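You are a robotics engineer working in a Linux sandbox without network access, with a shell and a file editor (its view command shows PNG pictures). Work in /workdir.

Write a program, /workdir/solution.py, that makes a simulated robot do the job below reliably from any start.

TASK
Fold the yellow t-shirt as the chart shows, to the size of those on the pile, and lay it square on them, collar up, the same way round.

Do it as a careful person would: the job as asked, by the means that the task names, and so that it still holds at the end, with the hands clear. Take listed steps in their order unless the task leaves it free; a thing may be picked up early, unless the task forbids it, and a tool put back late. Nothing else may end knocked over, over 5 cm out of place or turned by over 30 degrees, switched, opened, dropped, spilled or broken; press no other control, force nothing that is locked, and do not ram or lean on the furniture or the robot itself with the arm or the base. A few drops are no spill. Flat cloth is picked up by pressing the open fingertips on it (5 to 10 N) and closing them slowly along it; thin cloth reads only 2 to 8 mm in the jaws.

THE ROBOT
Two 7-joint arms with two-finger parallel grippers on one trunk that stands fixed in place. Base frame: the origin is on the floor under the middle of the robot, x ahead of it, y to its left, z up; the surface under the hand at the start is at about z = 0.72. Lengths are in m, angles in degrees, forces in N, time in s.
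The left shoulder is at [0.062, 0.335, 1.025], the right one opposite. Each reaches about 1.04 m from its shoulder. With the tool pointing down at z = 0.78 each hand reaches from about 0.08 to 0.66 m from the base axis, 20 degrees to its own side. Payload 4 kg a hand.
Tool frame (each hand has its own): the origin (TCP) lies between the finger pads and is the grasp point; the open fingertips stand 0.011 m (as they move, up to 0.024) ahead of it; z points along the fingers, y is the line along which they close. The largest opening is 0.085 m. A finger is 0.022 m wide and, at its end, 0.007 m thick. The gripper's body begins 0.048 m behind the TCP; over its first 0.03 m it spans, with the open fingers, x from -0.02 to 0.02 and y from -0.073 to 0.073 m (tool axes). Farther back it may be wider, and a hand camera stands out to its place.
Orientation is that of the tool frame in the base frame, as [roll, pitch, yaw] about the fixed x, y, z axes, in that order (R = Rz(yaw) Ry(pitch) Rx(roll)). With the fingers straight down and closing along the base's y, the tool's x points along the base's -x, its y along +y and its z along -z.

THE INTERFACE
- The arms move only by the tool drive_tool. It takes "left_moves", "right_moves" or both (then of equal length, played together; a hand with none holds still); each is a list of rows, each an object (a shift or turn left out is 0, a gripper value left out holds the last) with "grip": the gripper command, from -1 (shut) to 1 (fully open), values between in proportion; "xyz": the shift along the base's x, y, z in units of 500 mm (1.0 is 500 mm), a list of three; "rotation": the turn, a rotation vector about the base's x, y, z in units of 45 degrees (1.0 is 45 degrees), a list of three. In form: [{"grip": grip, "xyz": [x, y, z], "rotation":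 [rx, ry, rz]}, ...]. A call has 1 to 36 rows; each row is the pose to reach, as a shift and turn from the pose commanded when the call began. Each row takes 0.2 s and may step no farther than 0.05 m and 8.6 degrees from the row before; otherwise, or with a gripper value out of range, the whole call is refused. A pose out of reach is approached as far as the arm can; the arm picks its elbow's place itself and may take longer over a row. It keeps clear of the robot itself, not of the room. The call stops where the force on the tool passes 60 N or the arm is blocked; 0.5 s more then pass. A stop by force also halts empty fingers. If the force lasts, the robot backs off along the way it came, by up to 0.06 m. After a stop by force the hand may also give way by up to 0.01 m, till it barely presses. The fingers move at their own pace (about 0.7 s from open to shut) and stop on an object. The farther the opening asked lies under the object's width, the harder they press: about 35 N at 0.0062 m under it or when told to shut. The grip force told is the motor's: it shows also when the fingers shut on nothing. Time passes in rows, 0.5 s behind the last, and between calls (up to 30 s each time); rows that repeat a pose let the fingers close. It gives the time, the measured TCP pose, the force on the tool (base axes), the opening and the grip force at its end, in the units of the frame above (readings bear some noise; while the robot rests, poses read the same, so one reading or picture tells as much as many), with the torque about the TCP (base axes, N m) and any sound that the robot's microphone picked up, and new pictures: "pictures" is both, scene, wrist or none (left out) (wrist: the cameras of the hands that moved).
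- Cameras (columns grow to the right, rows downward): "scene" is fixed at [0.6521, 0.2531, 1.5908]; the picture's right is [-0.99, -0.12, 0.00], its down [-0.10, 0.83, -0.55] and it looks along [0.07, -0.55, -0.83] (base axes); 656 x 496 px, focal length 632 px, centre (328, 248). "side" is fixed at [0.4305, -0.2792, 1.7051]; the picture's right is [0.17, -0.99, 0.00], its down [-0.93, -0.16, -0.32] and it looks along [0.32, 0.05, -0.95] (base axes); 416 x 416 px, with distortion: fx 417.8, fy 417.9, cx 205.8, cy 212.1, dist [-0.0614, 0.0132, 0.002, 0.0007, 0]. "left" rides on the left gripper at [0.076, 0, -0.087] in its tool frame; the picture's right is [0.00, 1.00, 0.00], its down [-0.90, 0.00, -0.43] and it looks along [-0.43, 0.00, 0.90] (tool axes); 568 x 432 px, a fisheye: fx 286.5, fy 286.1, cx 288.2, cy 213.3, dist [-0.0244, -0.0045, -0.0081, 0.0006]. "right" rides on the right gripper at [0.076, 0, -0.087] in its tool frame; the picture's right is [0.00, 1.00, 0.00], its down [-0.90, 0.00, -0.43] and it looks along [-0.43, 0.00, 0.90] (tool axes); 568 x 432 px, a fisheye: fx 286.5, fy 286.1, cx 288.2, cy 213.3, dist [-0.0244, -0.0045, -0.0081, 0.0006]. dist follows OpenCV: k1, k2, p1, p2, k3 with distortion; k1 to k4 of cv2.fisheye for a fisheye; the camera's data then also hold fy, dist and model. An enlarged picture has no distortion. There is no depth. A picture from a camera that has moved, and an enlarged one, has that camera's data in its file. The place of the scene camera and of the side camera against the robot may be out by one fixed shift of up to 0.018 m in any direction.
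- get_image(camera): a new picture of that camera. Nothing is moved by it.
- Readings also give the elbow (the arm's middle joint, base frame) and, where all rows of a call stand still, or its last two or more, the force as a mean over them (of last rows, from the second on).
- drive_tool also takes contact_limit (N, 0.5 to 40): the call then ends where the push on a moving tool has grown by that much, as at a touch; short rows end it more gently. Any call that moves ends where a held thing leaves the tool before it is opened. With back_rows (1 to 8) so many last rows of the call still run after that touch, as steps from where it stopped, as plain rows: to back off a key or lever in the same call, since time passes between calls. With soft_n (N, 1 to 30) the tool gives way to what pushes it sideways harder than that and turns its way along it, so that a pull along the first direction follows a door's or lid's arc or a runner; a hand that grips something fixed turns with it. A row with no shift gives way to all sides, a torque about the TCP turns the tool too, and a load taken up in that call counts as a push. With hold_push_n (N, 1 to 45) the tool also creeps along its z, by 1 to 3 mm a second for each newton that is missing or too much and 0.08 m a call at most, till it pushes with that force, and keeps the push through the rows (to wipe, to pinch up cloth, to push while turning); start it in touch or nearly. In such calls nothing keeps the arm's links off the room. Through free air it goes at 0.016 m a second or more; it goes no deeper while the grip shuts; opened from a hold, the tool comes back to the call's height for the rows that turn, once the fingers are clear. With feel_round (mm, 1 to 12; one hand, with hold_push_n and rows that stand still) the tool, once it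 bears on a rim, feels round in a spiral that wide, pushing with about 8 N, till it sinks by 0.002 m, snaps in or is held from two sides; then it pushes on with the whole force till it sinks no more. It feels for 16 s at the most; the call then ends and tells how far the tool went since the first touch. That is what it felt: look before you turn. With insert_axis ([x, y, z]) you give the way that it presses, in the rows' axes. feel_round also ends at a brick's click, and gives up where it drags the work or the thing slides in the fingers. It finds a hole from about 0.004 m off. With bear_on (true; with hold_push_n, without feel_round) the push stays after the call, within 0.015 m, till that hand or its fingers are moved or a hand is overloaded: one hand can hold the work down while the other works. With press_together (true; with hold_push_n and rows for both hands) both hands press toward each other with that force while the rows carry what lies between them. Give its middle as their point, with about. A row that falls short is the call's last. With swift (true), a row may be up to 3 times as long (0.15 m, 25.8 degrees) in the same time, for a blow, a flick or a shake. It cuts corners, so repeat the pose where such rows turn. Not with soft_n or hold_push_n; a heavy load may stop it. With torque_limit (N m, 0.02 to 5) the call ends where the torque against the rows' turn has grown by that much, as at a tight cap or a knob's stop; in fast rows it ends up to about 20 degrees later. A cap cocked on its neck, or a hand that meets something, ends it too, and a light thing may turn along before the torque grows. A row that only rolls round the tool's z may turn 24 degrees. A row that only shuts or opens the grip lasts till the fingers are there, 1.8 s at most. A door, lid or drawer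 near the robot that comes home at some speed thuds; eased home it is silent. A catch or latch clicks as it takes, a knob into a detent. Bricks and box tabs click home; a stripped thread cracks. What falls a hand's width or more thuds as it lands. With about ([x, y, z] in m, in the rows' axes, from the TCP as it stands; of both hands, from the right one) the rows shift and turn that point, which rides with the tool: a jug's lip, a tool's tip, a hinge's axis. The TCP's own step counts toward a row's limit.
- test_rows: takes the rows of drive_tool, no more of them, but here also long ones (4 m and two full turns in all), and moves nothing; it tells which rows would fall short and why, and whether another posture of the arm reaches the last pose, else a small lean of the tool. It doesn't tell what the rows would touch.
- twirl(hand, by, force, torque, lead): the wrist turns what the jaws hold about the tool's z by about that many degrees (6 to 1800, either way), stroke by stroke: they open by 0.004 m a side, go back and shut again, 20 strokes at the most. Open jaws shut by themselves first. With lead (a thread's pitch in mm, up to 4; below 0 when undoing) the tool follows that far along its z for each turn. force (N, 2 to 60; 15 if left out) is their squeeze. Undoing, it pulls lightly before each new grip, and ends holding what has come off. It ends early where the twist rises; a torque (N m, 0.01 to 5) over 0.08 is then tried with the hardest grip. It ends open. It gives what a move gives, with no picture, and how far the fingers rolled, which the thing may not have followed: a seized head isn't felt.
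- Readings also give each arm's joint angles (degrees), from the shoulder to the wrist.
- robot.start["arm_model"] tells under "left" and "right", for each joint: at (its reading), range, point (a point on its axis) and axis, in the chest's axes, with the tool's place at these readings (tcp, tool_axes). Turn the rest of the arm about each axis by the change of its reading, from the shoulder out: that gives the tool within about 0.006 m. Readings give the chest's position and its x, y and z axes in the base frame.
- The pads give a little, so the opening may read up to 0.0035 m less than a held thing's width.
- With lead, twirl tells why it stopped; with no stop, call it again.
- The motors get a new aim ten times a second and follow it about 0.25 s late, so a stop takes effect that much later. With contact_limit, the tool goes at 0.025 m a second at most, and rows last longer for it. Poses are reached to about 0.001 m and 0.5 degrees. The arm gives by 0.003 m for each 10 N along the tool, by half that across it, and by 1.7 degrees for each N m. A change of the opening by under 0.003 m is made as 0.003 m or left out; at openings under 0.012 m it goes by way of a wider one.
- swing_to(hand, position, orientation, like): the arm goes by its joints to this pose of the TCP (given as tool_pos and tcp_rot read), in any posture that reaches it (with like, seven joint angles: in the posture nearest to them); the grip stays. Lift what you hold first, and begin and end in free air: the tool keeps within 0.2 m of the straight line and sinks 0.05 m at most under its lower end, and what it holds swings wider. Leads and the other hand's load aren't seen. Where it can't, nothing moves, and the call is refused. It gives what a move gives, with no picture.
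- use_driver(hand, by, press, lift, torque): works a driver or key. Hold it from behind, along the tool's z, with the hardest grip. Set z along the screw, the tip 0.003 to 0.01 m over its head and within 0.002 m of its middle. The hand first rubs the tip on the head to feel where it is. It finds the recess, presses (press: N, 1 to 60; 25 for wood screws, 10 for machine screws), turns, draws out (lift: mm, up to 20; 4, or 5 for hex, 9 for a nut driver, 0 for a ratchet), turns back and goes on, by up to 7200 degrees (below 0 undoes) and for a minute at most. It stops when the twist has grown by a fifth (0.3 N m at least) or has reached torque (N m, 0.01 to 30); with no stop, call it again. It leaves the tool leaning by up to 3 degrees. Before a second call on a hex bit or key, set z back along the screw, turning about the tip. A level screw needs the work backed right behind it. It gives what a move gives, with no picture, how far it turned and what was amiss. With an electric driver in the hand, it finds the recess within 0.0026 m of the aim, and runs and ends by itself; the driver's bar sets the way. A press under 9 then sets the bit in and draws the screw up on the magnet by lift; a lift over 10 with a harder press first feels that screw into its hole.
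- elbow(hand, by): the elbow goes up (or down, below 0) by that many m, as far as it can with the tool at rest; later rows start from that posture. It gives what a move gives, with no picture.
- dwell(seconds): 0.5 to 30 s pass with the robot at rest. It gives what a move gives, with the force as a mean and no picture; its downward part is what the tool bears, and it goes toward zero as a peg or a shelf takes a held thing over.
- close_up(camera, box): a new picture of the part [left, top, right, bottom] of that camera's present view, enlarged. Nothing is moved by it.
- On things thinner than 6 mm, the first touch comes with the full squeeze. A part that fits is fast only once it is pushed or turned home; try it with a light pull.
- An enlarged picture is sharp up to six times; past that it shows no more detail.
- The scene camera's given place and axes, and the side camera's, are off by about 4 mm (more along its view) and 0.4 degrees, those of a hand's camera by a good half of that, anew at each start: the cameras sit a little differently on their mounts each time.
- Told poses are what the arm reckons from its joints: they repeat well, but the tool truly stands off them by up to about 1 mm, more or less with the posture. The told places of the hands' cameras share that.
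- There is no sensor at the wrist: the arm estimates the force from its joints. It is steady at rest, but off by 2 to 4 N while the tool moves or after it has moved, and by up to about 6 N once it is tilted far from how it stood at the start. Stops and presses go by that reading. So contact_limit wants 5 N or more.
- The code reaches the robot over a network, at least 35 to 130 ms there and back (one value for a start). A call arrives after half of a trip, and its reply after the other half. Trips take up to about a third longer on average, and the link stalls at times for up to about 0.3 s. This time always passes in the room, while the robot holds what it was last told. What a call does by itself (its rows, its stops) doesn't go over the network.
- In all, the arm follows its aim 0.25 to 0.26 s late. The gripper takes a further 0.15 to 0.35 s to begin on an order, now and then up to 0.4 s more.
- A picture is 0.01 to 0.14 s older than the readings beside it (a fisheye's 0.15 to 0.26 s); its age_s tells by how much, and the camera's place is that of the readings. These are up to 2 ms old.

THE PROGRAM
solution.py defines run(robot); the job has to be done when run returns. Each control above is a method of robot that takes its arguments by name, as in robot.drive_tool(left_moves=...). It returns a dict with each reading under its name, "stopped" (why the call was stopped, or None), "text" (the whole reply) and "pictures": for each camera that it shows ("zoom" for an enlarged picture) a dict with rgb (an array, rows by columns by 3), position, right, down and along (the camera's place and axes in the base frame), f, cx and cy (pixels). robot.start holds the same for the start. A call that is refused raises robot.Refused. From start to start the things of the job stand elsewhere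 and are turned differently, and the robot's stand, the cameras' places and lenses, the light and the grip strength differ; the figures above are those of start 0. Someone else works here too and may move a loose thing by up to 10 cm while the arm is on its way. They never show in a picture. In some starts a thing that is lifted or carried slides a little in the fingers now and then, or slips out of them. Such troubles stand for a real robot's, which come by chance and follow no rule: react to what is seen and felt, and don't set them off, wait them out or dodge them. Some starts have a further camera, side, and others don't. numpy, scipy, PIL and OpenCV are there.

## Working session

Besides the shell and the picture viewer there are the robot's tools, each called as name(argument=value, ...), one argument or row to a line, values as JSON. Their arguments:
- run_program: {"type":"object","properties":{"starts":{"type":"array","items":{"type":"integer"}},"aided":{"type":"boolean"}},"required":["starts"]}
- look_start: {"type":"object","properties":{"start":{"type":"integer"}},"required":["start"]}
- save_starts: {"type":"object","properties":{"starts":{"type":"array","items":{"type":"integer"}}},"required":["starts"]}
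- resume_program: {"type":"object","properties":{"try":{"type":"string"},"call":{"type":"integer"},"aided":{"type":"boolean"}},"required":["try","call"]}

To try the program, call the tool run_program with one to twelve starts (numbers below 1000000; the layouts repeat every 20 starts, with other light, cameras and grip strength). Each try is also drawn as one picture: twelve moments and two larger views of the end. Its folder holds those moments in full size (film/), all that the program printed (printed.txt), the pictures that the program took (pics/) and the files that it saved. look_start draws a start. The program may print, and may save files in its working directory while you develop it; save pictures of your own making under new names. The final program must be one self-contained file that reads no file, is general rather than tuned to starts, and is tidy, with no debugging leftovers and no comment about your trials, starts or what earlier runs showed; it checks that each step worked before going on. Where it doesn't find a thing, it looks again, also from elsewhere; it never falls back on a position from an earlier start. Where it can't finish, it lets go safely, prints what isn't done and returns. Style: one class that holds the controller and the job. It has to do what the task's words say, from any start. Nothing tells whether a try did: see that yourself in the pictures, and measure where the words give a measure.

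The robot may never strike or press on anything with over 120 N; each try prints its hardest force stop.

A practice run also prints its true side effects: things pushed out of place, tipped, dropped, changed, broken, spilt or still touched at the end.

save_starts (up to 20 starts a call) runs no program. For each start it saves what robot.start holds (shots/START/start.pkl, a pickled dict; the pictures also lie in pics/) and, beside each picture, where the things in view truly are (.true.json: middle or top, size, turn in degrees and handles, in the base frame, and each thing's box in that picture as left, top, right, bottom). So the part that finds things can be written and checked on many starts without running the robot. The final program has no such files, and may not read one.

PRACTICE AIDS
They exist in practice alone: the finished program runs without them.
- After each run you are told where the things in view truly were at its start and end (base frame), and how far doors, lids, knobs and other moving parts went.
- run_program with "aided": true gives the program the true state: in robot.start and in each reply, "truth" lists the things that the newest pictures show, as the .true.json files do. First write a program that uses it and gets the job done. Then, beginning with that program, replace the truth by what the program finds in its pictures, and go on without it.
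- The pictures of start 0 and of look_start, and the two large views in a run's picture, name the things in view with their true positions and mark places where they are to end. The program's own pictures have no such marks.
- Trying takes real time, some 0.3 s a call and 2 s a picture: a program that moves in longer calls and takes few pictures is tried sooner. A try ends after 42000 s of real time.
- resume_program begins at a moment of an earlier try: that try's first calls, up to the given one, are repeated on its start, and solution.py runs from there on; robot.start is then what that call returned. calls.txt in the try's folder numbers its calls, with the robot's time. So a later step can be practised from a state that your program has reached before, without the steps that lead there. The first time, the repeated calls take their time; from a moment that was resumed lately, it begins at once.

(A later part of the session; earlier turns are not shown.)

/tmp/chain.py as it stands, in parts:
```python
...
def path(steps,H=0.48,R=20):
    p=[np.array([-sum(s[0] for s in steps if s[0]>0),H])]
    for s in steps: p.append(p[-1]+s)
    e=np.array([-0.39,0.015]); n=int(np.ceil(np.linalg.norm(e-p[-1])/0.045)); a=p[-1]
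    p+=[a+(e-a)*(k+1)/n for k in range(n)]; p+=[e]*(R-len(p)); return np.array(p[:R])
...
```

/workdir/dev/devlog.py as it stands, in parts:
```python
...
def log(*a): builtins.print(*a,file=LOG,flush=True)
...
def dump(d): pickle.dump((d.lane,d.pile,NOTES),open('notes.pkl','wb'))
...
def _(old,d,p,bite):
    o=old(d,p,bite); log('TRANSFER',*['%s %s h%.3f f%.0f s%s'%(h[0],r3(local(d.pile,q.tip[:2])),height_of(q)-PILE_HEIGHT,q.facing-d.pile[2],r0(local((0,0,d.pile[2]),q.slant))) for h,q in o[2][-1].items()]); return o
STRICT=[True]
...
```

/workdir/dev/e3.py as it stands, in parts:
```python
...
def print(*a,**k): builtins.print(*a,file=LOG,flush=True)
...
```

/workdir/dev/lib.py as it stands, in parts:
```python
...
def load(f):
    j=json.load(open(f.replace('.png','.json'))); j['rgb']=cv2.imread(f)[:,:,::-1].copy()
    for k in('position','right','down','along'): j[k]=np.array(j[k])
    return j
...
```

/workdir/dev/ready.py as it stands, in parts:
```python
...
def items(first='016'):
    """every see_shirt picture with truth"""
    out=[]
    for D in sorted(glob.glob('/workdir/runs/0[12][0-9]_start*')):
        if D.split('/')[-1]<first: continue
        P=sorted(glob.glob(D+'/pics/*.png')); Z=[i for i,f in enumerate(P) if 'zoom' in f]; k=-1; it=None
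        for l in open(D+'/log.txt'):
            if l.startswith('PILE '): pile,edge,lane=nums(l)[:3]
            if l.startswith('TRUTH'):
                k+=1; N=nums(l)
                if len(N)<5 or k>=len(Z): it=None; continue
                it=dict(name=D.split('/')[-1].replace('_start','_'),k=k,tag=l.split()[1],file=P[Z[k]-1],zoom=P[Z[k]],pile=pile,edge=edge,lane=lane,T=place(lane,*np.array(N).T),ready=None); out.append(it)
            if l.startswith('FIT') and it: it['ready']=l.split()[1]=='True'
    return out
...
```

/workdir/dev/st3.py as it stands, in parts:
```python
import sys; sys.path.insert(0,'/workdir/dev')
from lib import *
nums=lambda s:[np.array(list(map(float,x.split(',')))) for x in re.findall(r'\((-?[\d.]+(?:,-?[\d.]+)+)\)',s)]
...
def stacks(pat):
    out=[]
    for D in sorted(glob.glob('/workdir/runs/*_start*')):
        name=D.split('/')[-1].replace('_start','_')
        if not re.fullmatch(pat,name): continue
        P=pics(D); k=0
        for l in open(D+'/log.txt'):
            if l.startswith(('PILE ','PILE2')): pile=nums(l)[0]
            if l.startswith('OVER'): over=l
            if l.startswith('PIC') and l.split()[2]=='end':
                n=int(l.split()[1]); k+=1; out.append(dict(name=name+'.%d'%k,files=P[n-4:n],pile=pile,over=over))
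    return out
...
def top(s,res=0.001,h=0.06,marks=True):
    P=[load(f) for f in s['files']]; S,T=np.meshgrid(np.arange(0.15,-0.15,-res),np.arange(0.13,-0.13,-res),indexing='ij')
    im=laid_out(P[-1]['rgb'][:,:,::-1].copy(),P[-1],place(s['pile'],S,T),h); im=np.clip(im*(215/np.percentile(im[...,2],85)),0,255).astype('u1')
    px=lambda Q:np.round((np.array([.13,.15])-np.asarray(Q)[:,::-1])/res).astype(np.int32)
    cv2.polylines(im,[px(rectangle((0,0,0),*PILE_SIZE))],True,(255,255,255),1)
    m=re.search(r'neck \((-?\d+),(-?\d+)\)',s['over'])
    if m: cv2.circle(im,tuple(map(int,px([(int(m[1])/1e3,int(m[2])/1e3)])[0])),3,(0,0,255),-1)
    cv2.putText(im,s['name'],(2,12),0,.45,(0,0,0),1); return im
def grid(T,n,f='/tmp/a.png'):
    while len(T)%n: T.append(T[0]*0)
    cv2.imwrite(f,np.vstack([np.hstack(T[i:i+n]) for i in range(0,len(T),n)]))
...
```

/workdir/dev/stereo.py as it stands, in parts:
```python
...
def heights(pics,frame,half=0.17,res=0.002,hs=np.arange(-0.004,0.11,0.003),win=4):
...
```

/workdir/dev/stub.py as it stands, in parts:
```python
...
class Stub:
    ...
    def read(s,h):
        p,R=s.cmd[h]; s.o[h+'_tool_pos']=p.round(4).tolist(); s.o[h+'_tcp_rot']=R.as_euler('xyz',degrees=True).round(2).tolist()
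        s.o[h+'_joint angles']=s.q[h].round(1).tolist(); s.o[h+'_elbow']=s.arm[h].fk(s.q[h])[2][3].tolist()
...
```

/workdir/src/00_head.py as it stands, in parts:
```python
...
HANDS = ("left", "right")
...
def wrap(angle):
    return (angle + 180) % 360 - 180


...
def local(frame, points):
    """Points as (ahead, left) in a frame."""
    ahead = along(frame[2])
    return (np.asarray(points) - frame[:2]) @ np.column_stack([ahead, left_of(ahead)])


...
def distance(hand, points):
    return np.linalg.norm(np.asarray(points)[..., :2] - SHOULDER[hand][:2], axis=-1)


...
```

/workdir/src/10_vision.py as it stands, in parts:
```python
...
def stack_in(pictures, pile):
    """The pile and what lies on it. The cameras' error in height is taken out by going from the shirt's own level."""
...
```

View /tmp/a.png

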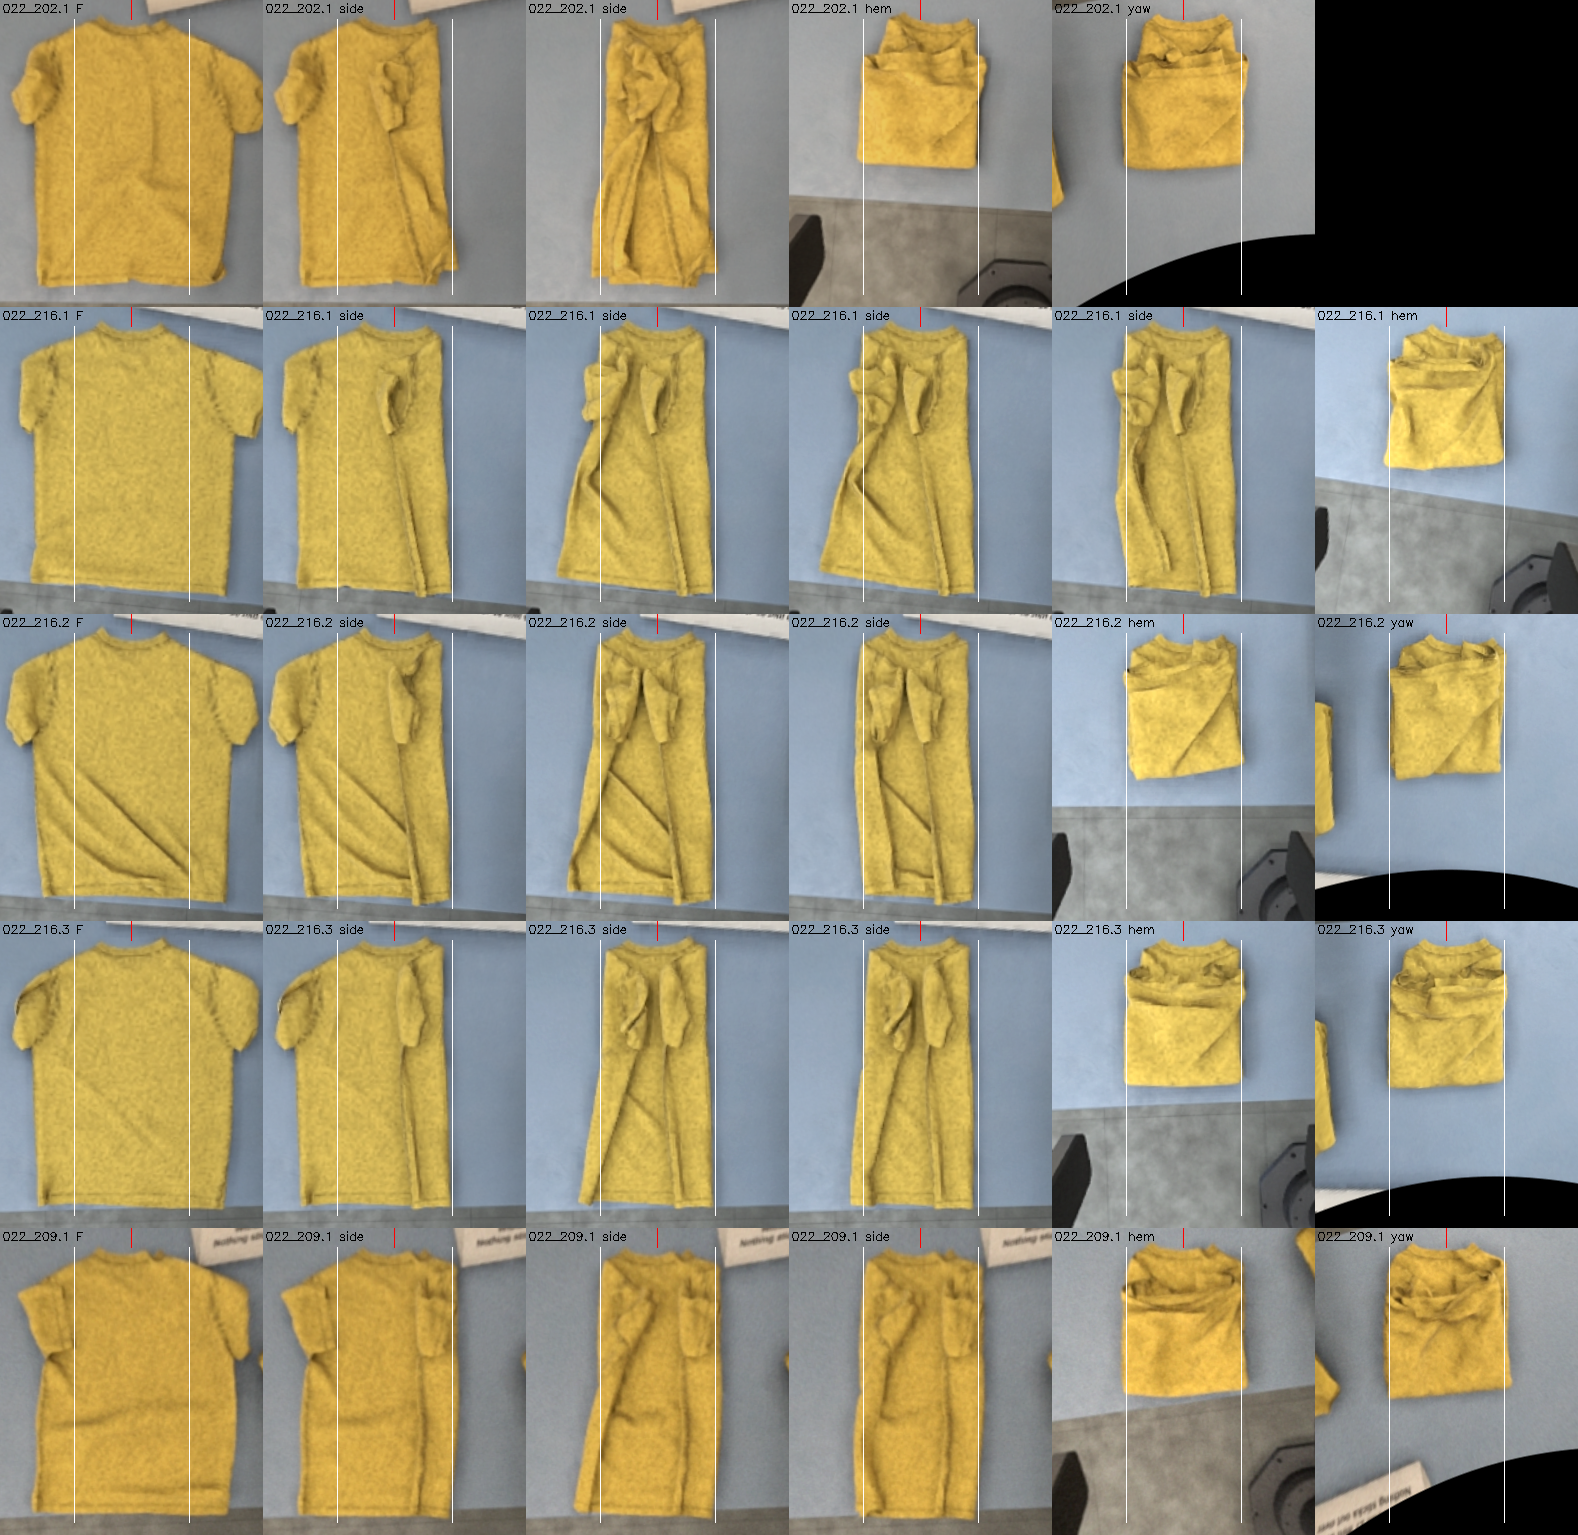

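```bash
cd /workdir && cat > /tmp/cr4.py <<'EOF'
import sys; sys.path.insert(0,'/workdir/dev')
from st3 import *
R=[]
for D in sorted(glob.glob('/workdir/runs/0[12][0-9]_start*')):
    name=D.split('/')[-1].replace('_start','_')
    if name<'017': continue
    L=open(D+'/log.txt').read().split('\n'); seen=set()
    for i,l in enumerate(L):
        if l.startswith('PILE '): lane=nums(l)[2]
        if l.startswith('FIT True'): seen=set(); hd=lane[2]+float(l.split()[3])
        if l.startswith('EDGES'):
            side=int(l.split()[1]); N=nums(l)
            if side in seen or len(N)<3 or len(N[2])<4: continue
            seen.add(side)
            nx=[j for j in range(i+1,len(L)) if L[j].startswith('EDGES')]
            if not nx: continue
            seg=L[i:nx[0]]
            if any(x.startswith('SETBACK') for x in seg): continue
            g=[x for x in seg if x.startswith('GRIPS')][0]; G=re.findall(r'([lr]) f(-?\d+) s\((-?\d+),(-?\d+)\)',g)
            pl=[x for x in seg if x.startswith(' pinch')][0]; P={h.lower():(np.array(list(map(float,p.split(',')))),float(w)) for h,p,w in re.findall(r'([LR])\(([^)]*)\) F\S+ w([\d.]+)',pl)}
            h=max(P,key=lambda k:P[k][0][0]); q=[x for x in G if x[0]==h][0]; sl=local((0,0,hd),np.array([float(q[2]),float(q[3])]))
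            after=nums(L[nx[0]])[0 if side==1 else 1]
            R.append(dict(name=name,side=side,two=len(G)==2,hand=h,face=float(q[1])-hd,sl=sl,s=N[2][2],t=N[2][3],w=P[h][1],after=after,y=lane[1],d=distance({'l':'left','r':'right'}[h],P[h][0])))
pickle.dump(R,open('/tmp/cr4.pkl','wb'))
for r in sorted(R,key=lambda r:(r['side'],r['y'])):
    if r['side']==-1 or r['name']>'022': print(r['name'].ljust(8),r['side'],'y %.2f'%r['y'],'two' if r['two'] else 'one',r['hand'],'d %.2f face %4.0f sl %4.0f %4.0f'%(r['d'],r['face'],*r['sl']),'s,t %.0f %.0f w %.1f'%(1000*r['s'],1000*r['t'],r['w']),r['after'][[1,4,7,8,9]].astype(int))
EOF
python3 /tmp/cr4.py
```

```text
Traceback (most recent call last):
  File "/tmp/cr4.py", line 20, in <module>
    pl=[x for x in seg if x.startswith(' pinch')][0]; P={h.lower():(np.array(list(map(float,p.split(',')))),float(w)) for h,p,w in re.findall(r'([LR])\(([^)]*)\) F\S+ w([\d.]+)',pl)}
       ~~~~~~~~~~~~~~~~~~~~~~~~~~~~~~~~~~~~~~~~~~^^^
IndexError: list index out of range
```

```bash
cd /workdir && sed -i "s/x.startswith(' pinch')/x.startswith((' pinch',' close_on'))/" /tmp/cr4.py && python3 /tmp/cr4.py
```

```text
021_123  -1 y -0.34 one r d 0.97 face   -8 sl   66   -9 s,t 361 198 w 2.4 [159 108  93  91  88]
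018_83   -1 y -0.33 one r d 0.95 face    0 sl   56   -1 s,t 363 183 w 3.5 [145 100  91  90  86]
020_103  -1 y -0.33 one r d 0.95 face    0 sl   58   -0 s,t 367 178 w 2.1 [151 108  99 105 100]
022_203  -1 y -0.33 one r d 0.96 face   -9 sl   59   -9 s,t 361 197 w 3.6 [156 109  92  91  88]
022_201  -1 y -0.32 one r d 0.93 face    0 sl   54    0 s,t 357 197 w 3.2 [147  97  90  88  86]
022_204  -1 y -0.32 one r d 0.94 face   -2 sl   64   -2 s,t 357 197 w 4.1 [106 100  92  91  89]
017_41   -1 y -0.30 one r d 0.96 face   -8 sl   65   -9 s,t 367 196 w 3.6 [144  91  88  87  85]
017_44   -1 y -0.30 one r d 0.92 face   -8 sl   52   -7 s,t 348 211 w 1.9 [96 92 89 89 90]
018_61   -1 y -0.30 one r d 0.94 face    0 sl   65    0 s,t 359 193 w 3.2 [139 103  95  94  93]
018_64   -1 y -0.30 one r d 0.94 face    0 sl   59   -0 s,t 350 204 w 2.7 [103  99  90  89  85]
018_73   -1 y -0.30 one r d 0.95 face  -16 sl   54  -16 s,t 336 251 w 2.6 [100  92  88  86  87]
021_101  -1 y -0.30 one r d 0.94 face    0 sl   57    0 s,t 367 189 w 3.7 [137  94  87  88  87]
017_53   -1 y -0.30 one r d 0.93 face   -8 sl   53   -7 s,t 355 189 w 3.2 [138 120  92  93  89]
019_65   -1 y -0.30 one r d 0.95 face   -8 sl   57   -8 s,t 363 193 w 3.6 [140  92  89  87  86]
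021_104  -1 y -0.30 one r d 0.95 face   -8 sl   66   -9 s,t 353 203 w 4.5 [142  85  81  78  76]
021_105  -1 y -0.30 one r d 0.94 face  -24 sl   48  -21 s,t 341 197 w 3.1 [95 89 81 78 77]
022_205  -1 y -0.30 one r d 0.96 face  -17 sl   54  -16 s,t 368 198 w 3.0 [144  97  90  89  88]
022_205  -1 y -0.30 one r d 0.94 face  -16 sl   48  -14 s,t 345 187 w 4.9 [151  89  74  74  74]
020_97   -1 y -0.27 one r d 0.98 face  -16 sl   63  -19 s,t 361 196 w 6.0 [141  83  77  77  73]
021_117  -1 y -0.27 one r d 0.96 face   -8 sl   61   -9 s,t 360 184 w 1.9 [155 136 103 104 102]
018_77   -1 y -0.27 one r d 0.96 face    0 sl   64   -0 s,t 355 188 w 2.7 [98 99 89 89 88]
022_217  -1 y -0.27 one r d 0.98 face  -16 sl   64  -18 s,t 363 196 w 4.4 [150 107  80  81  81]
017_60   -1 y 0.00 two r d 0.84 face    0 sl   28    0 s,t 352 188 w 2.0 [ 95 100  96  95  95]
018_80   -1 y 0.00 two r d 0.80 face    0 sl   20   -0 s,t 332 216 w 4.0 [89 97 95 96 96]
021_100  -1 y 0.00 two r d 0.86 face    0 sl   32   -1 s,t 367 188 w 3.0 [84 92 87 88 87]
022_200  -1 y 0.00 two r d 0.83 face   -1 sl   26   -1 s,t 327 198 w 2.0 [98 98 97 96 93]
019_167  -1 y 0.07 two r d 0.92 face    0 sl   44    1 s,t 349 197 w 2.1 [94 95 93 92 92]
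019_167  -1 y 0.07 two l d 0.98 face  -32 sl   56  -35 s,t 352 200 w 4.4 [81 78 76 77 78]
019_66   -1 y 0.07 two l d 0.96 face  -24 sl   53  -24 s,t 362 186 w 3.6 [77 76 70 70 72]
021_106  -1 y 0.07 two l d 0.96 face  -24 sl   57  -25 s,t 360 200 w 4.6 [82 77 68 70 69]
022_206  -1 y 0.07 two r d 0.93 face    0 sl   49    0 s,t 372 187 w 3.3 [89 96 93 95 95]
020_68   -1 y 0.10 two r d 0.93 face    0 sl   46    0 s,t 358 186 w 2.7 [91 95 91 92 90]
017_48   -1 y 0.11 two r d 0.90 face    0 sl   40   -0 s,t 354 196 w 2.4 [93 91 85 83 83]
017_50   -1 y 0.18 two r d 0.87 face    0 sl   34    1 s,t 330 204 w 3.3 [96 96 91 92 89]
020_70   -1 y 0.20 two r d 0.91 face    0 sl   44    1 s,t 372 189 w 3.6 [84 87 81 81 81]
020_72   -1 y 0.23 two l d 0.89 face    0 sl   44   -0 s,t 335 210 w 1.9 [ 87  96  99 101 101]
019_71   -1 y 0.26 two l d 0.85 face    0 sl   32   -0 s,t 350 204 w 2.4 [94 98 93 94 94]
020_79   -1 y 0.26 two l d 0.84 face    0 sl   30   -0 s,t 337 194 w 2.4 [ 90  98 103 108 102]
020_79   -1 y 0.26 two l d 0.84 face    0 sl   30    0 s,t 356 197 w 3.3 [93 96 91 90 89]
017_39   -1 y 0.27 two l d 0.83 face    0 sl   28    1 s,t 335 210 w 2.0 [89 93 93 96 97]
019_78   -1 y 0.27 two l d 0.84 face    8 sl   28    4 s,t 335 208 w 1.9 [101 104  97  99 100]
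019_78   -1 y 0.27 two l d 0.86 face    0 sl   34    0 s,t 367 184 w 3.2 [90 93 86 87 85]
019_62   -1 y 0.28 two l d 0.87 face    8 sl   40    5 s,t 353 233 w 2.2 [90 94 88 87 85]
021_102  -1 y 0.28 two l d 0.87 face    0 sl   32   -0 s,t 335 217 w 1.9 [ 90  97  98 100  98]
022_202  -1 y 0.28 two l d 0.84 face  -32 sl   36  -22 s,t 330 216 w 3.6 [98 79 72 72 70]
022_202  -1 y 0.28 two l d 0.87 face   -1 sl   34   -0 s,t 347 204 w 2.5 [96 96 95 96 95]
017_55   -1 y 0.39 two l d 0.79 face    0 sl   18   -0 s,t 352 202 w 2.4 [87 98 94 95 92]
019_89   -1 y 0.39 two l d 0.82 face    0 sl   24    1 s,t 345 211 w 2.4 [ 87  95  96 101  98]
021_109  -1 y 0.39 two l d 0.81 face    0 sl   24    0 s,t 336 193 w 2.1 [85 98 94 95 94]
021_115  -1 y 0.39 two l d 0.80 face  -24 sl   26  -11 s,t 327 234 w 3.6 [89 84 80 79 79]
022_209  -1 y 0.39 two l d 0.83 face    2 sl   26    1 s,t 368 185 w 3.2 [ 91 102  98  99  99]
022_209  -1 y 0.39 two l d 0.83 face    0 sl   26    0 s,t 350 204 w 2.7 [92 94 92 91 95]
022_209  -1 y 0.39 two l d 0.82 face    0 sl   26    0 s,t 336 201 w 2.4 [92 94 94 96 91]
022_215  -1 y 0.39 two l d 0.80 face   -1 sl   22   -0 s,t 345 200 w 3.2 [93 95 91 90 89]
020_75   -1 y 0.39 two l d 0.80 face    0 sl   22    0 s,t 349 203 w 3.2 [93 92 88 89 87]
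019_74   -1 y 0.41 two l d 0.81 face    0 sl   22   -0 s,t 356 192 w 2.9 [89 93 91 90 90]
020_94   -1 y 0.41 two l d 0.79 face    0 sl   20   -0 s,t 352 199 w 2.3 [ 92  97  99 101 101]
021_114  -1 y 0.41 two l d 0.79 face    0 sl   18   -0 s,t 353 191 w 2.3 [96 97 96 95 93]
021_114  -1 y 0.41 two l d 0.80 face   -0 sl   20    0 s,t 368 204 w 3.2 [ 93 100 102 106 112]
022_214  -1 y 0.41 two l d 0.79 face   -1 sl   20   -0 s,t 332 226 w 2.3 [95 94 93 93 90]
022_214  -1 y 0.41 two l d 0.80 face   -2 sl   22   -0 s,t 336 224 w 2.3 [ 98  99  99 100  97]
018_76   -1 y 0.43 two l d 0.78 face  -24 sl   29  -13 s,t 356 198 w 3.2 [95 94 87 88 88]
021_116  -1 y 0.43 two l d 0.78 face  -32 sl   33  -20 s,t 365 200 w 4.8 [81 81 76 79 81]
022_216  -1 y 0.43 two l d 0.77 face  -32 sl   34  -22 s,t 346 232 w 3.1 [88 84 76 75 75]
022_216  -1 y 0.43 two l d 0.78 face  -32 sl   15   -9 s,t 358 194 w 4.8 [87 82 76 75 74]
022_216  -1 y 0.43 two l d 0.78 face  -31 sl   36  -22 s,t 368 202 w 5.3 [86 84 77 77 78]
022_203  1 y -0.33 one r d 0.93 face   -1 sl   49   -1 s,t 360 195 w 2.1 [152 112  91  90  87]
022_201  1 y -0.32 two r d 0.89 face    0 sl   38    0 s,t 366 188 w 1.6 [93 94 92 93 93]
022_204  1 y -0.32 two r d 0.89 face   -2 sl   38   -1 s,t 373 191 w 2.4 [85 87 88 87 84]
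022_205  1 y -0.30 two r d 0.89 face   -1 sl   38   -1 s,t 358 197 w 3.0 [90 89 79 78 75]
022_205  1 y -0.30 two r d 0.90 face    0 sl   40   -0 s,t 353 202 w 2.3 [89 91 90 89 87]
022_217  1 y -0.27 one r d 0.95 face    0 sl   52    0 s,t 380 179 w 3.3 [147 121 102 100  94]
022_200  1 y 0.00 two l d 0.84 face   -1 sl   28   -1 s,t 362 205 w 2.0 [82 90 90 90 90]
022_206  1 y 0.07 two l d 0.83 face    0 sl   26    0 s,t 368 185 w 2.4 [93 96 91 90 87]
022_202  1 y 0.28 two l d 0.83 face    0 sl   26    0 s,t 334 182 w 2.5 [104  89  80  80  80]
022_202  1 y 0.28 two l d 0.87 face   -1 sl   34   -0 s,t 363 198 w 3.1 [84 92 91 92 90]
022_209  1 y 0.39 one l d 0.85 face    2 sl   34    1 s,t 359 177 w 2.7 [127 105  94  94  90]
022_209  1 y 0.39 one l d 0.86 face    0 sl   32   -0 s,t 371 198 w 2.4 [147 119 102  99  96]
022_209  1 y 0.39 one l d 0.84 face    0 sl   28    0 s,t 360 174 w 4.1 [152 124  84  82  78]
022_215  1 y 0.39 one l d 0.84 face   -1 sl   28   -0 s,t 354 218 w 2.5 [126 106  96  98  91]
022_214  1 y 0.41 one l d 0.82 face   -1 sl   26   -1 s,t 357 216 w 2.3 [133 104  92  95  96]
022_214  1 y 0.41 one l d 0.79 face   -2 sl   18   -1 s,t 332 182 w 3.1 [146 105  78  79  77]
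022_216  1 y 0.43 one l d 0.83 face    0 sl   26    0 s,t 376 174 w 2.8 [158 136 119 115 109]
022_216  1 y 0.43 one l d 0.82 face    0 sl   26    0 s,t 364 189 w 2.5 [140 119 102 102  99]
022_216  1 y 0.43 one l d 0.81 face    1 sl   26   -0 s,t 347 180 w 5.6 [118 100  89  86  84]
```

```bash
cd /workdir && cat > /tmp/cr5.py <<'EOF'
import pickle,numpy as np
np.set_printoptions(suppress=True,precision=2)
R=pickle.load(open('/tmp/cr4.pkl','rb'))
def aimed(r):
    s,t=r['s'],r['t']; a={-1:100,1:91}[r['side']]-(np.clip(600*(.178-t),0,10) if r['name']>'018' else 0)
    if r['name']>'022': a+={-1:1,1:-2}[r['side']]+np.clip(300*(s-.352),-5,6)
    return a
for side in (-1,1):
    Q=[r for r in R if r['side']==side]
    if side==1: print([(r['name'],round(r['face']),r['w'],int(r['after'][7:10].mean())) for r in Q if abs(r['face'])>5]); Q=[r for r in Q if r['name']<'022']
    y=np.array([r['after'][7:10].mean()-aimed(r) for r in Q]); F=dict(face=np.array([r['face'] for r in Q]),w=np.array([r['w']-2.6 for r in Q]),s=np.array([1000*r['s']-352 for r in Q]),t=np.array([1000*r['t']-198 for r in Q]),one=np.array([not r['two'] for r in Q])*1.,sl=np.array([r['sl'][0]-35 for r in Q]))
    F['neg']=np.minimum(F['face'],0)
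    print(side,len(y),y.mean(),y.std())
    for ks in (['s'],['neg'],['w'],['neg','w'],['neg','s'],['neg','s','t'],['neg','w','s'],['w','s'],['neg','w','s','t'],['neg','w','s','t','one','sl']):
        X=np.column_stack([np.ones(len(y))]+[F[k] for k in ks]); c=np.linalg.lstsq(X,y,rcond=None)[0]; print(ks,c,(y-X@c).std().round(1))
EOF
python3 /tmp/cr5.py
```

```text
-1 66 -11.204545454545457 8.83041287030539
['s'] [-11.24  -0.2 ] 8.5
['neg'] [-6.82  0.62] 5.8
['w'] [-7.66 -7.24] 5.8
['neg', 'w'] [-6.23  0.39 -4.58] 4.7
['neg', 's'] [-6.93  0.61 -0.17] 5.4
['neg', 's', 't'] [-6.93  0.61 -0.17  0.01] 5.4
['neg', 'w', 's'] [-6.34  0.41 -4.11 -0.07] 4.7
['w', 's'] [-7.66 -7.25  0.  ] 5.8
['neg', 'w', 's', 't'] [-6.32  0.4  -4.14 -0.08 -0.02] 4.7
['neg', 'w', 's', 't', 'one', 'sl'] [-6.99  0.37 -4.14 -0.03 -0.03  4.45 -0.19] 4.4
[('017_44', -7, 1.9, 91), ('017_53', -12, 2.2, 92), ('021_117', 7, 2.9, 79)]
1 45 -0.31259259259259375 8.366350263720364
['s'] [ 0.3  -0.06] 8.3
['neg'] [-0.39 -0.18] 8.4
['w'] [-1.71 -8.4 ] 6.8
['neg', 'w'] [-1.68  0.1  -8.44] 6.8
['neg', 's'] [ 0.23 -0.27 -0.07] 8.3
['neg', 's', 't'] [ 0.06 -0.23 -0.08 -0.03] 8.3
['neg', 'w', 's'] [-2.5   0.22 -9.36  0.08] 6.7
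['w', 's'] [-2.51 -9.2   0.07] 6.8
['neg', 'w', 's', 't'] [-2.48  0.21 -9.37  0.08  0.  ] 6.7
['neg', 'w', 's', 't', 'one', 'sl'] [-3.68  0.03 -9.94  0.09  0.02  2.09 -0.04] 6.7
```

```bash
cd /workdir && cat > /tmp/ve.py <<'EOF'
import sys; sys.path.insert(0,'/workdir/dev')
from st3 import *
R=[]
for D in sorted(glob.glob('/workdir/runs/02[0-9]_start*')):
    name=D.split('/')[-1].replace('_start','_'); r=None
    for l in open(D+'/log.txt'):
        if l.startswith('PACKET'): pk=nums(l)
        if l.startswith('PILE2'): pile=nums(l)[0]
        if l.startswith('TRANSFER'): r=dict(name=name,pk=pk,pile=pile,tr=nums(l),f=list(map(float,re.findall(r' f(-?\d+)',l))))
        if r and l.startswith((' pinch',' close_on')) and 'w' not in r: r['w']={h:float(w) for h,w in re.findall(r'([LR])\([^)]*\) F\S+ w([\d.]+)',l)}
        if r and l.startswith('OVER') and 'edges' in l:
            r['e']=[n for n in nums(l) if len(n)==8][0].reshape(4,2); m=re.search(r'neck \((-?\d+),(-?\d+)\)',l); r['neck']=int(m[2]) if m else np.nan; R.append(r); r=None
for r in sorted(R,key=lambda r:(r['f'][0]>0,max(distance(h,r['pile']) for h in HANDS))):
    e=r['e']; bk=(e[3,0]-e[1,0])/2; fr=(e[3,1]-e[1,1])/2; r['ang']=np.degrees((fr-bk)/120); r['skew']=np.degrees((e[0,1]-e[0,0])/110)
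    print(r['name'].ljust(8),'far','L' if r['f'][0]<0 else 'R','d %.2f'%max(distance(h,r['pile']) for h in HANDS),'turn %4.0f'%wrap(r['pile'][2]-r['pk'][0][2]+180),'move',np.round(1000*local(r['pile'],r['pk'][0][:2])),'back %4.0f front %4.0f ang %5.1f skew %5.1f neck %3.0f'%(bk,fr,r['ang'],r['skew'],r['neck']),'sl',r['tr'][1],r['tr'][3],r['w'])
pickle.dump(R,open('/tmp/ve.pkl','wb'))
EOF
python3 /tmp/ve.py
```

```text
020_79   far L d 0.74 turn    7 move [ 57. 297.] back   -2 front    8 ang   4.8 skew   1.6 neck  13 sl [ -8. -27.] [-11.  13.] {'R': 25.5, 'L': 7.2}
020_79   far L d 0.74 turn   10 move [ 53. 295.] back   -1 front    5 ang   2.9 skew   1.0 neck  14 sl [ -8. -27.] [-11.  13.] {'R': 7.2, 'L': 7.5}
021_102  far L d 0.76 turn   10 move [-39. 292.] back    8 front    4 ang  -1.4 skew   0.5 neck  13 sl [  7. -27.] [ 5. 15.] {'R': 8.9, 'L': 5.9}
020_72   far L d 0.80 turn   -5 move [-58. 317.] back   -0 front   -1 ang  -0.2 skew   1.0 neck   2 sl [ 13. -26.] [-2. 15.] {'R': 10.2, 'L': 8.3}
020_97   far L d 0.87 turn  -65 move [-52. 318.] back  -11 front    2 ang   6.4 skew  -2.6 neck   1 sl [ 42. -19.] [-11.  15.] {'L': 8.8, 'R': 8.3}
021_117  far L d 0.87 turn  -54 move [-48. 327.] back    4 front    4 ang   0.2 skew  -1.0 neck   0 sl [ 39. -18.] [-11.  15.] {'L': 7.7, 'R': 8.0}
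021_106  far L d 0.87 turn   22 move [ 93. 293.] back    4 front   -8 ang  -5.7 skew  -2.6 neck  15 sl [ -2. -31.] [-1.  7.] {'R': 8.0, 'L': 8.0}
022_206  far L d 0.87 turn   21 move [ 95. 296.] back  -10 front   -6 ang   1.4 skew   4.7 neck  -5 sl [ -6. -33.] [0. 9.] {'R': 8.4, 'L': 7.3}
022_217  far L d 0.87 turn  -60 move [-49. 323.] back    6 front    6 ang  -0.2 skew  -1.0 neck   3 sl [ 39. -18.] [-13.  13.] {'L': 8.5, 'R': 10.7}
020_68   far L d 0.87 turn  -18 move [-146.  280.] back   -2 front    4 ang   2.9 skew  -0.5 neck  11 sl [ 29. -28.] [-8. 13.] {'R': 8.7, 'L': 7.2}
021_105  far L d 0.89 turn  -60 move [  2. 331.] back    0 front    2 ang   1.0 skew  -4.7 neck  30 sl [ 36. -28.] [-11.  15.] {'L': 7.9, 'R': 6.7}
022_205  far L d 0.89 turn  -51 move [  6. 316.] back    1 front    2 ang   0.7 skew  -1.0 neck  -3 sl [ 33. -31.] [-12.  13.] {'L': 8.0, 'R': 8.7}
022_205  far L d 0.89 turn  -55 move [  7. 315.] back   -7 front   -2 ang   2.4 skew  -2.1 neck   2 sl [ 33. -31.] [-12.  13.] {'L': 8.4, 'R': 7.2}
020_70   far L d 0.90 turn  -12 move [-103.  395.] back   -9 front   -2 ang   3.1 skew   4.7 neck  -5 sl [ 23. -38.] [-9. 13.] {'R': 10.8, 'L': 8.6}
021_101  far L d 0.92 turn  -40 move [110. 384.] back    7 front    0 ang  -3.3 skew  -2.1 neck  -3 sl [ 25. -41.] [-11.  15.] {'L': 8.5, 'R': 8.5}
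022_201  far L d 0.93 turn  -39 move [109. 382.] back   -2 front    1 ang   1.7 skew   1.6 neck  -4 sl [ 22. -43.] [-11.  15.] {'L': 8.5, 'R': 11.6}
021_104  far L d 0.98 turn  -68 move [-130.  422.] back   -2 front   10 ang   6.2 skew   1.0 neck  43 sl [ 59. -20.] [-11.  15.] {'L': 9.9, 'R': 6.9}
022_204  far L d 0.98 turn  -66 move [-118.  418.] back    5 front   -2 ang  -3.1 skew  -3.6 neck  -2 sl [ 55. -21.] [-11.  15.] {'L': 8.2, 'R': 9.9}
021_100  far L d 1.00 turn  -10 move [-150.  423.] back   10 front   18 ang   3.3 skew  -4.2 neck  11 sl [ 51. -39.] [-0. 12.] {'L': 8.9, 'R': 6.7}
022_200  far L d 1.00 turn  -14 move [-148.  420.] back   10 front    2 ang  -3.6 skew  -1.6 neck -11 sl [ 43. -45.] [-3. 12.] {'L': 8.0, 'R': 8.4}
020_103  far L d 1.01 turn  -50 move [ 11. 328.] back    8 front    7 ang  -0.2 skew  -1.6 neck nan sl [ 62. -26.] [-12.  14.] {'L': 7.6, 'R': 8.5}
022_203  far L d 1.01 turn  -47 move [ -2. 340.] back    2 front   -6 ang  -3.6 skew   0.0 neck nan sl [ 55. -28.] [-12.  14.] {'L': 8.7, 'R': 15.9}
021_123  far L d 1.01 turn  -54 move [  8. 339.] back   12 front    6 ang  -3.1 skew  -1.6 neck   0 sl [ 62. -26.] [-12.  14.] {'L': 8.8, 'R': 9.2}
020_94   far R d 0.75 turn  -21 move [-211.  253.] back    0 front    4 ang   1.9 skew   6.3 neck  -5 sl [-11.  25.] [ 13. -10.] {'R': 8.1, 'L': 8.3}
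022_214  far R d 0.76 turn  -20 move [-210.  265.] back    0 front    2 ang   1.0 skew   1.0 neck  10 sl [-11.  25.] [11. -7.] {'R': 9.4, 'L': 8.6}
022_214  far R d 0.76 turn  -21 move [-209.  267.] back    6 front    4 ang  -1.2 skew   0.5 neck   3 sl [-11.  25.] [ 13. -10.] {'R': 8.6, 'L': 9.4}
022_202  far R d 0.76 turn    8 move [-33. 291.] back    0 front    4 ang   1.9 skew   1.6 neck   8 sl [  7. -24.] [ 2. 27.] {'R': 8.7, 'L': 8.1}
022_202  far R d 0.76 turn   11 move [-33. 293.] back    0 front    0 ang   0.0 skew  -0.5 neck  37 sl [  7. -21.] [ 2. 27.] {'R': 4.5, 'L': 8.4}
021_109  far R d 0.76 turn   35 move [108. 281.] back   -4 front    2 ang   2.4 skew   3.6 neck nan sl [18. 22.] [ -9. -16.] {'R': 5.1, 'L': 7.6}
022_209  far R d 0.77 turn   36 move [108. 282.] back  -16 front   -5 ang   5.3 skew  -0.5 neck   1 sl [17. 22.] [ -9. -16.] {'R': 8.0, 'L': 11.6}
022_209  far R d 0.77 turn   33 move [107. 282.] back  -12 front   -1 ang   5.3 skew   2.1 neck   2 sl [16. 20.] [ -9. -16.] {'R': 8.8, 'L': 7.7}
020_75   far R d 0.78 turn   -9 move [-171.  277.] back    5 front   33 ang  13.4 skew  -0.5 neck  18 sl [-7. 32.] [ 13. -12.] {'R': 4.9, 'L': 13.3}
020_75   far R d 0.78 turn   -3 move [-169.  276.] back   -6 front    3 ang   4.5 skew   2.1 neck  -9 sl [-2. 28.] [12. -9.] {'R': 9.9, 'L': 8.1}
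021_115  far R d 0.78 turn   -2 move [-165.  274.] back    1 front    6 ang   2.4 skew   3.1 neck  34 sl [-6. 33.] [12. -9.] {'R': 6.1, 'L': 7.6}
022_215  far R d 0.78 turn   -0 move [-162.  281.] back    1 front    2 ang   0.5 skew   0.0 neck  11 sl [-6. 33.] [ 13. -12.] {'R': 7.6, 'L': 10.1}
022_216  far R d 0.81 turn    8 move [-84. 287.] back    2 front    6 ang   1.9 skew   4.2 neck  31 sl [10. 33.] [  3. -15.] {'R': 8.1, 'L': 8.1}
022_216  far R d 0.81 turn    1 move [-89. 270.] back   -5 front   10 ang   7.2 skew   6.3 neck  40 sl [10. 33.] [  3. -15.] {'R': 8.4, 'L': 9.2}
022_216  far R d 0.81 turn    6 move [-89. 282.] back   -2 front    8 ang   4.5 skew   3.6 neck  16 sl [13. 30.] [  2. -18.] {'R': 8.4, 'L': 9.2}
```

```bash
cd /workdir && cat > /tmp/rl.py <<'EOF'
import sys; sys.path.insert(0,'/workdir/dev')
from st3 import *
T=[]
for s in stacks('022_.*'):
    if s['name'][4:] not in sys.argv[1:]: continue
    P=[load(f) for f in s['files']]; st=stack_in(P,s['pile']); im=top(s); T.append(im)
    h=np.zeros((150,130),'u1'); ij=np.round((np.array([.15,.13])-st.points)/.002).astype(int).clip(0,(149,129)); h[ij[:,0],ij[:,1]]=np.clip(100+st.heights*3000,1,255)
    h=np.where(h==0,cv2.dilate(h,np.ones((2,2))),h); T.append(cv2.resize(cv2.applyColorMap(h,cv2.COLORMAP_JET),None,fx=2,fy=2,interpolation=cv2.INTER_NEAREST)); print(s['name'],(st.heights>.019).sum(),(st.heights>.011).sum(),st.heights.max())
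grid(T,6)
EOF
python3 /tmp/rl.py 200.1 200.2 201.1 202.2 214.1 214.2 214.3 214.4 209.1
```

```text
022_200.1 120 1093 0.02599999999999998
022_200.2 6 6 0.02599999999999998
022_201.1 59 240 0.021999999999999978
022_202.2 109 248 0.03199999999999997
022_209.1 107 546 0.02399999999999998
022_214.1 4 30 0.04999999999999996
022_214.2 21 154 0.04999999999999996
022_214.3 21 147 0.053999999999999965
022_214.4 69 772 0.021999999999999978
```

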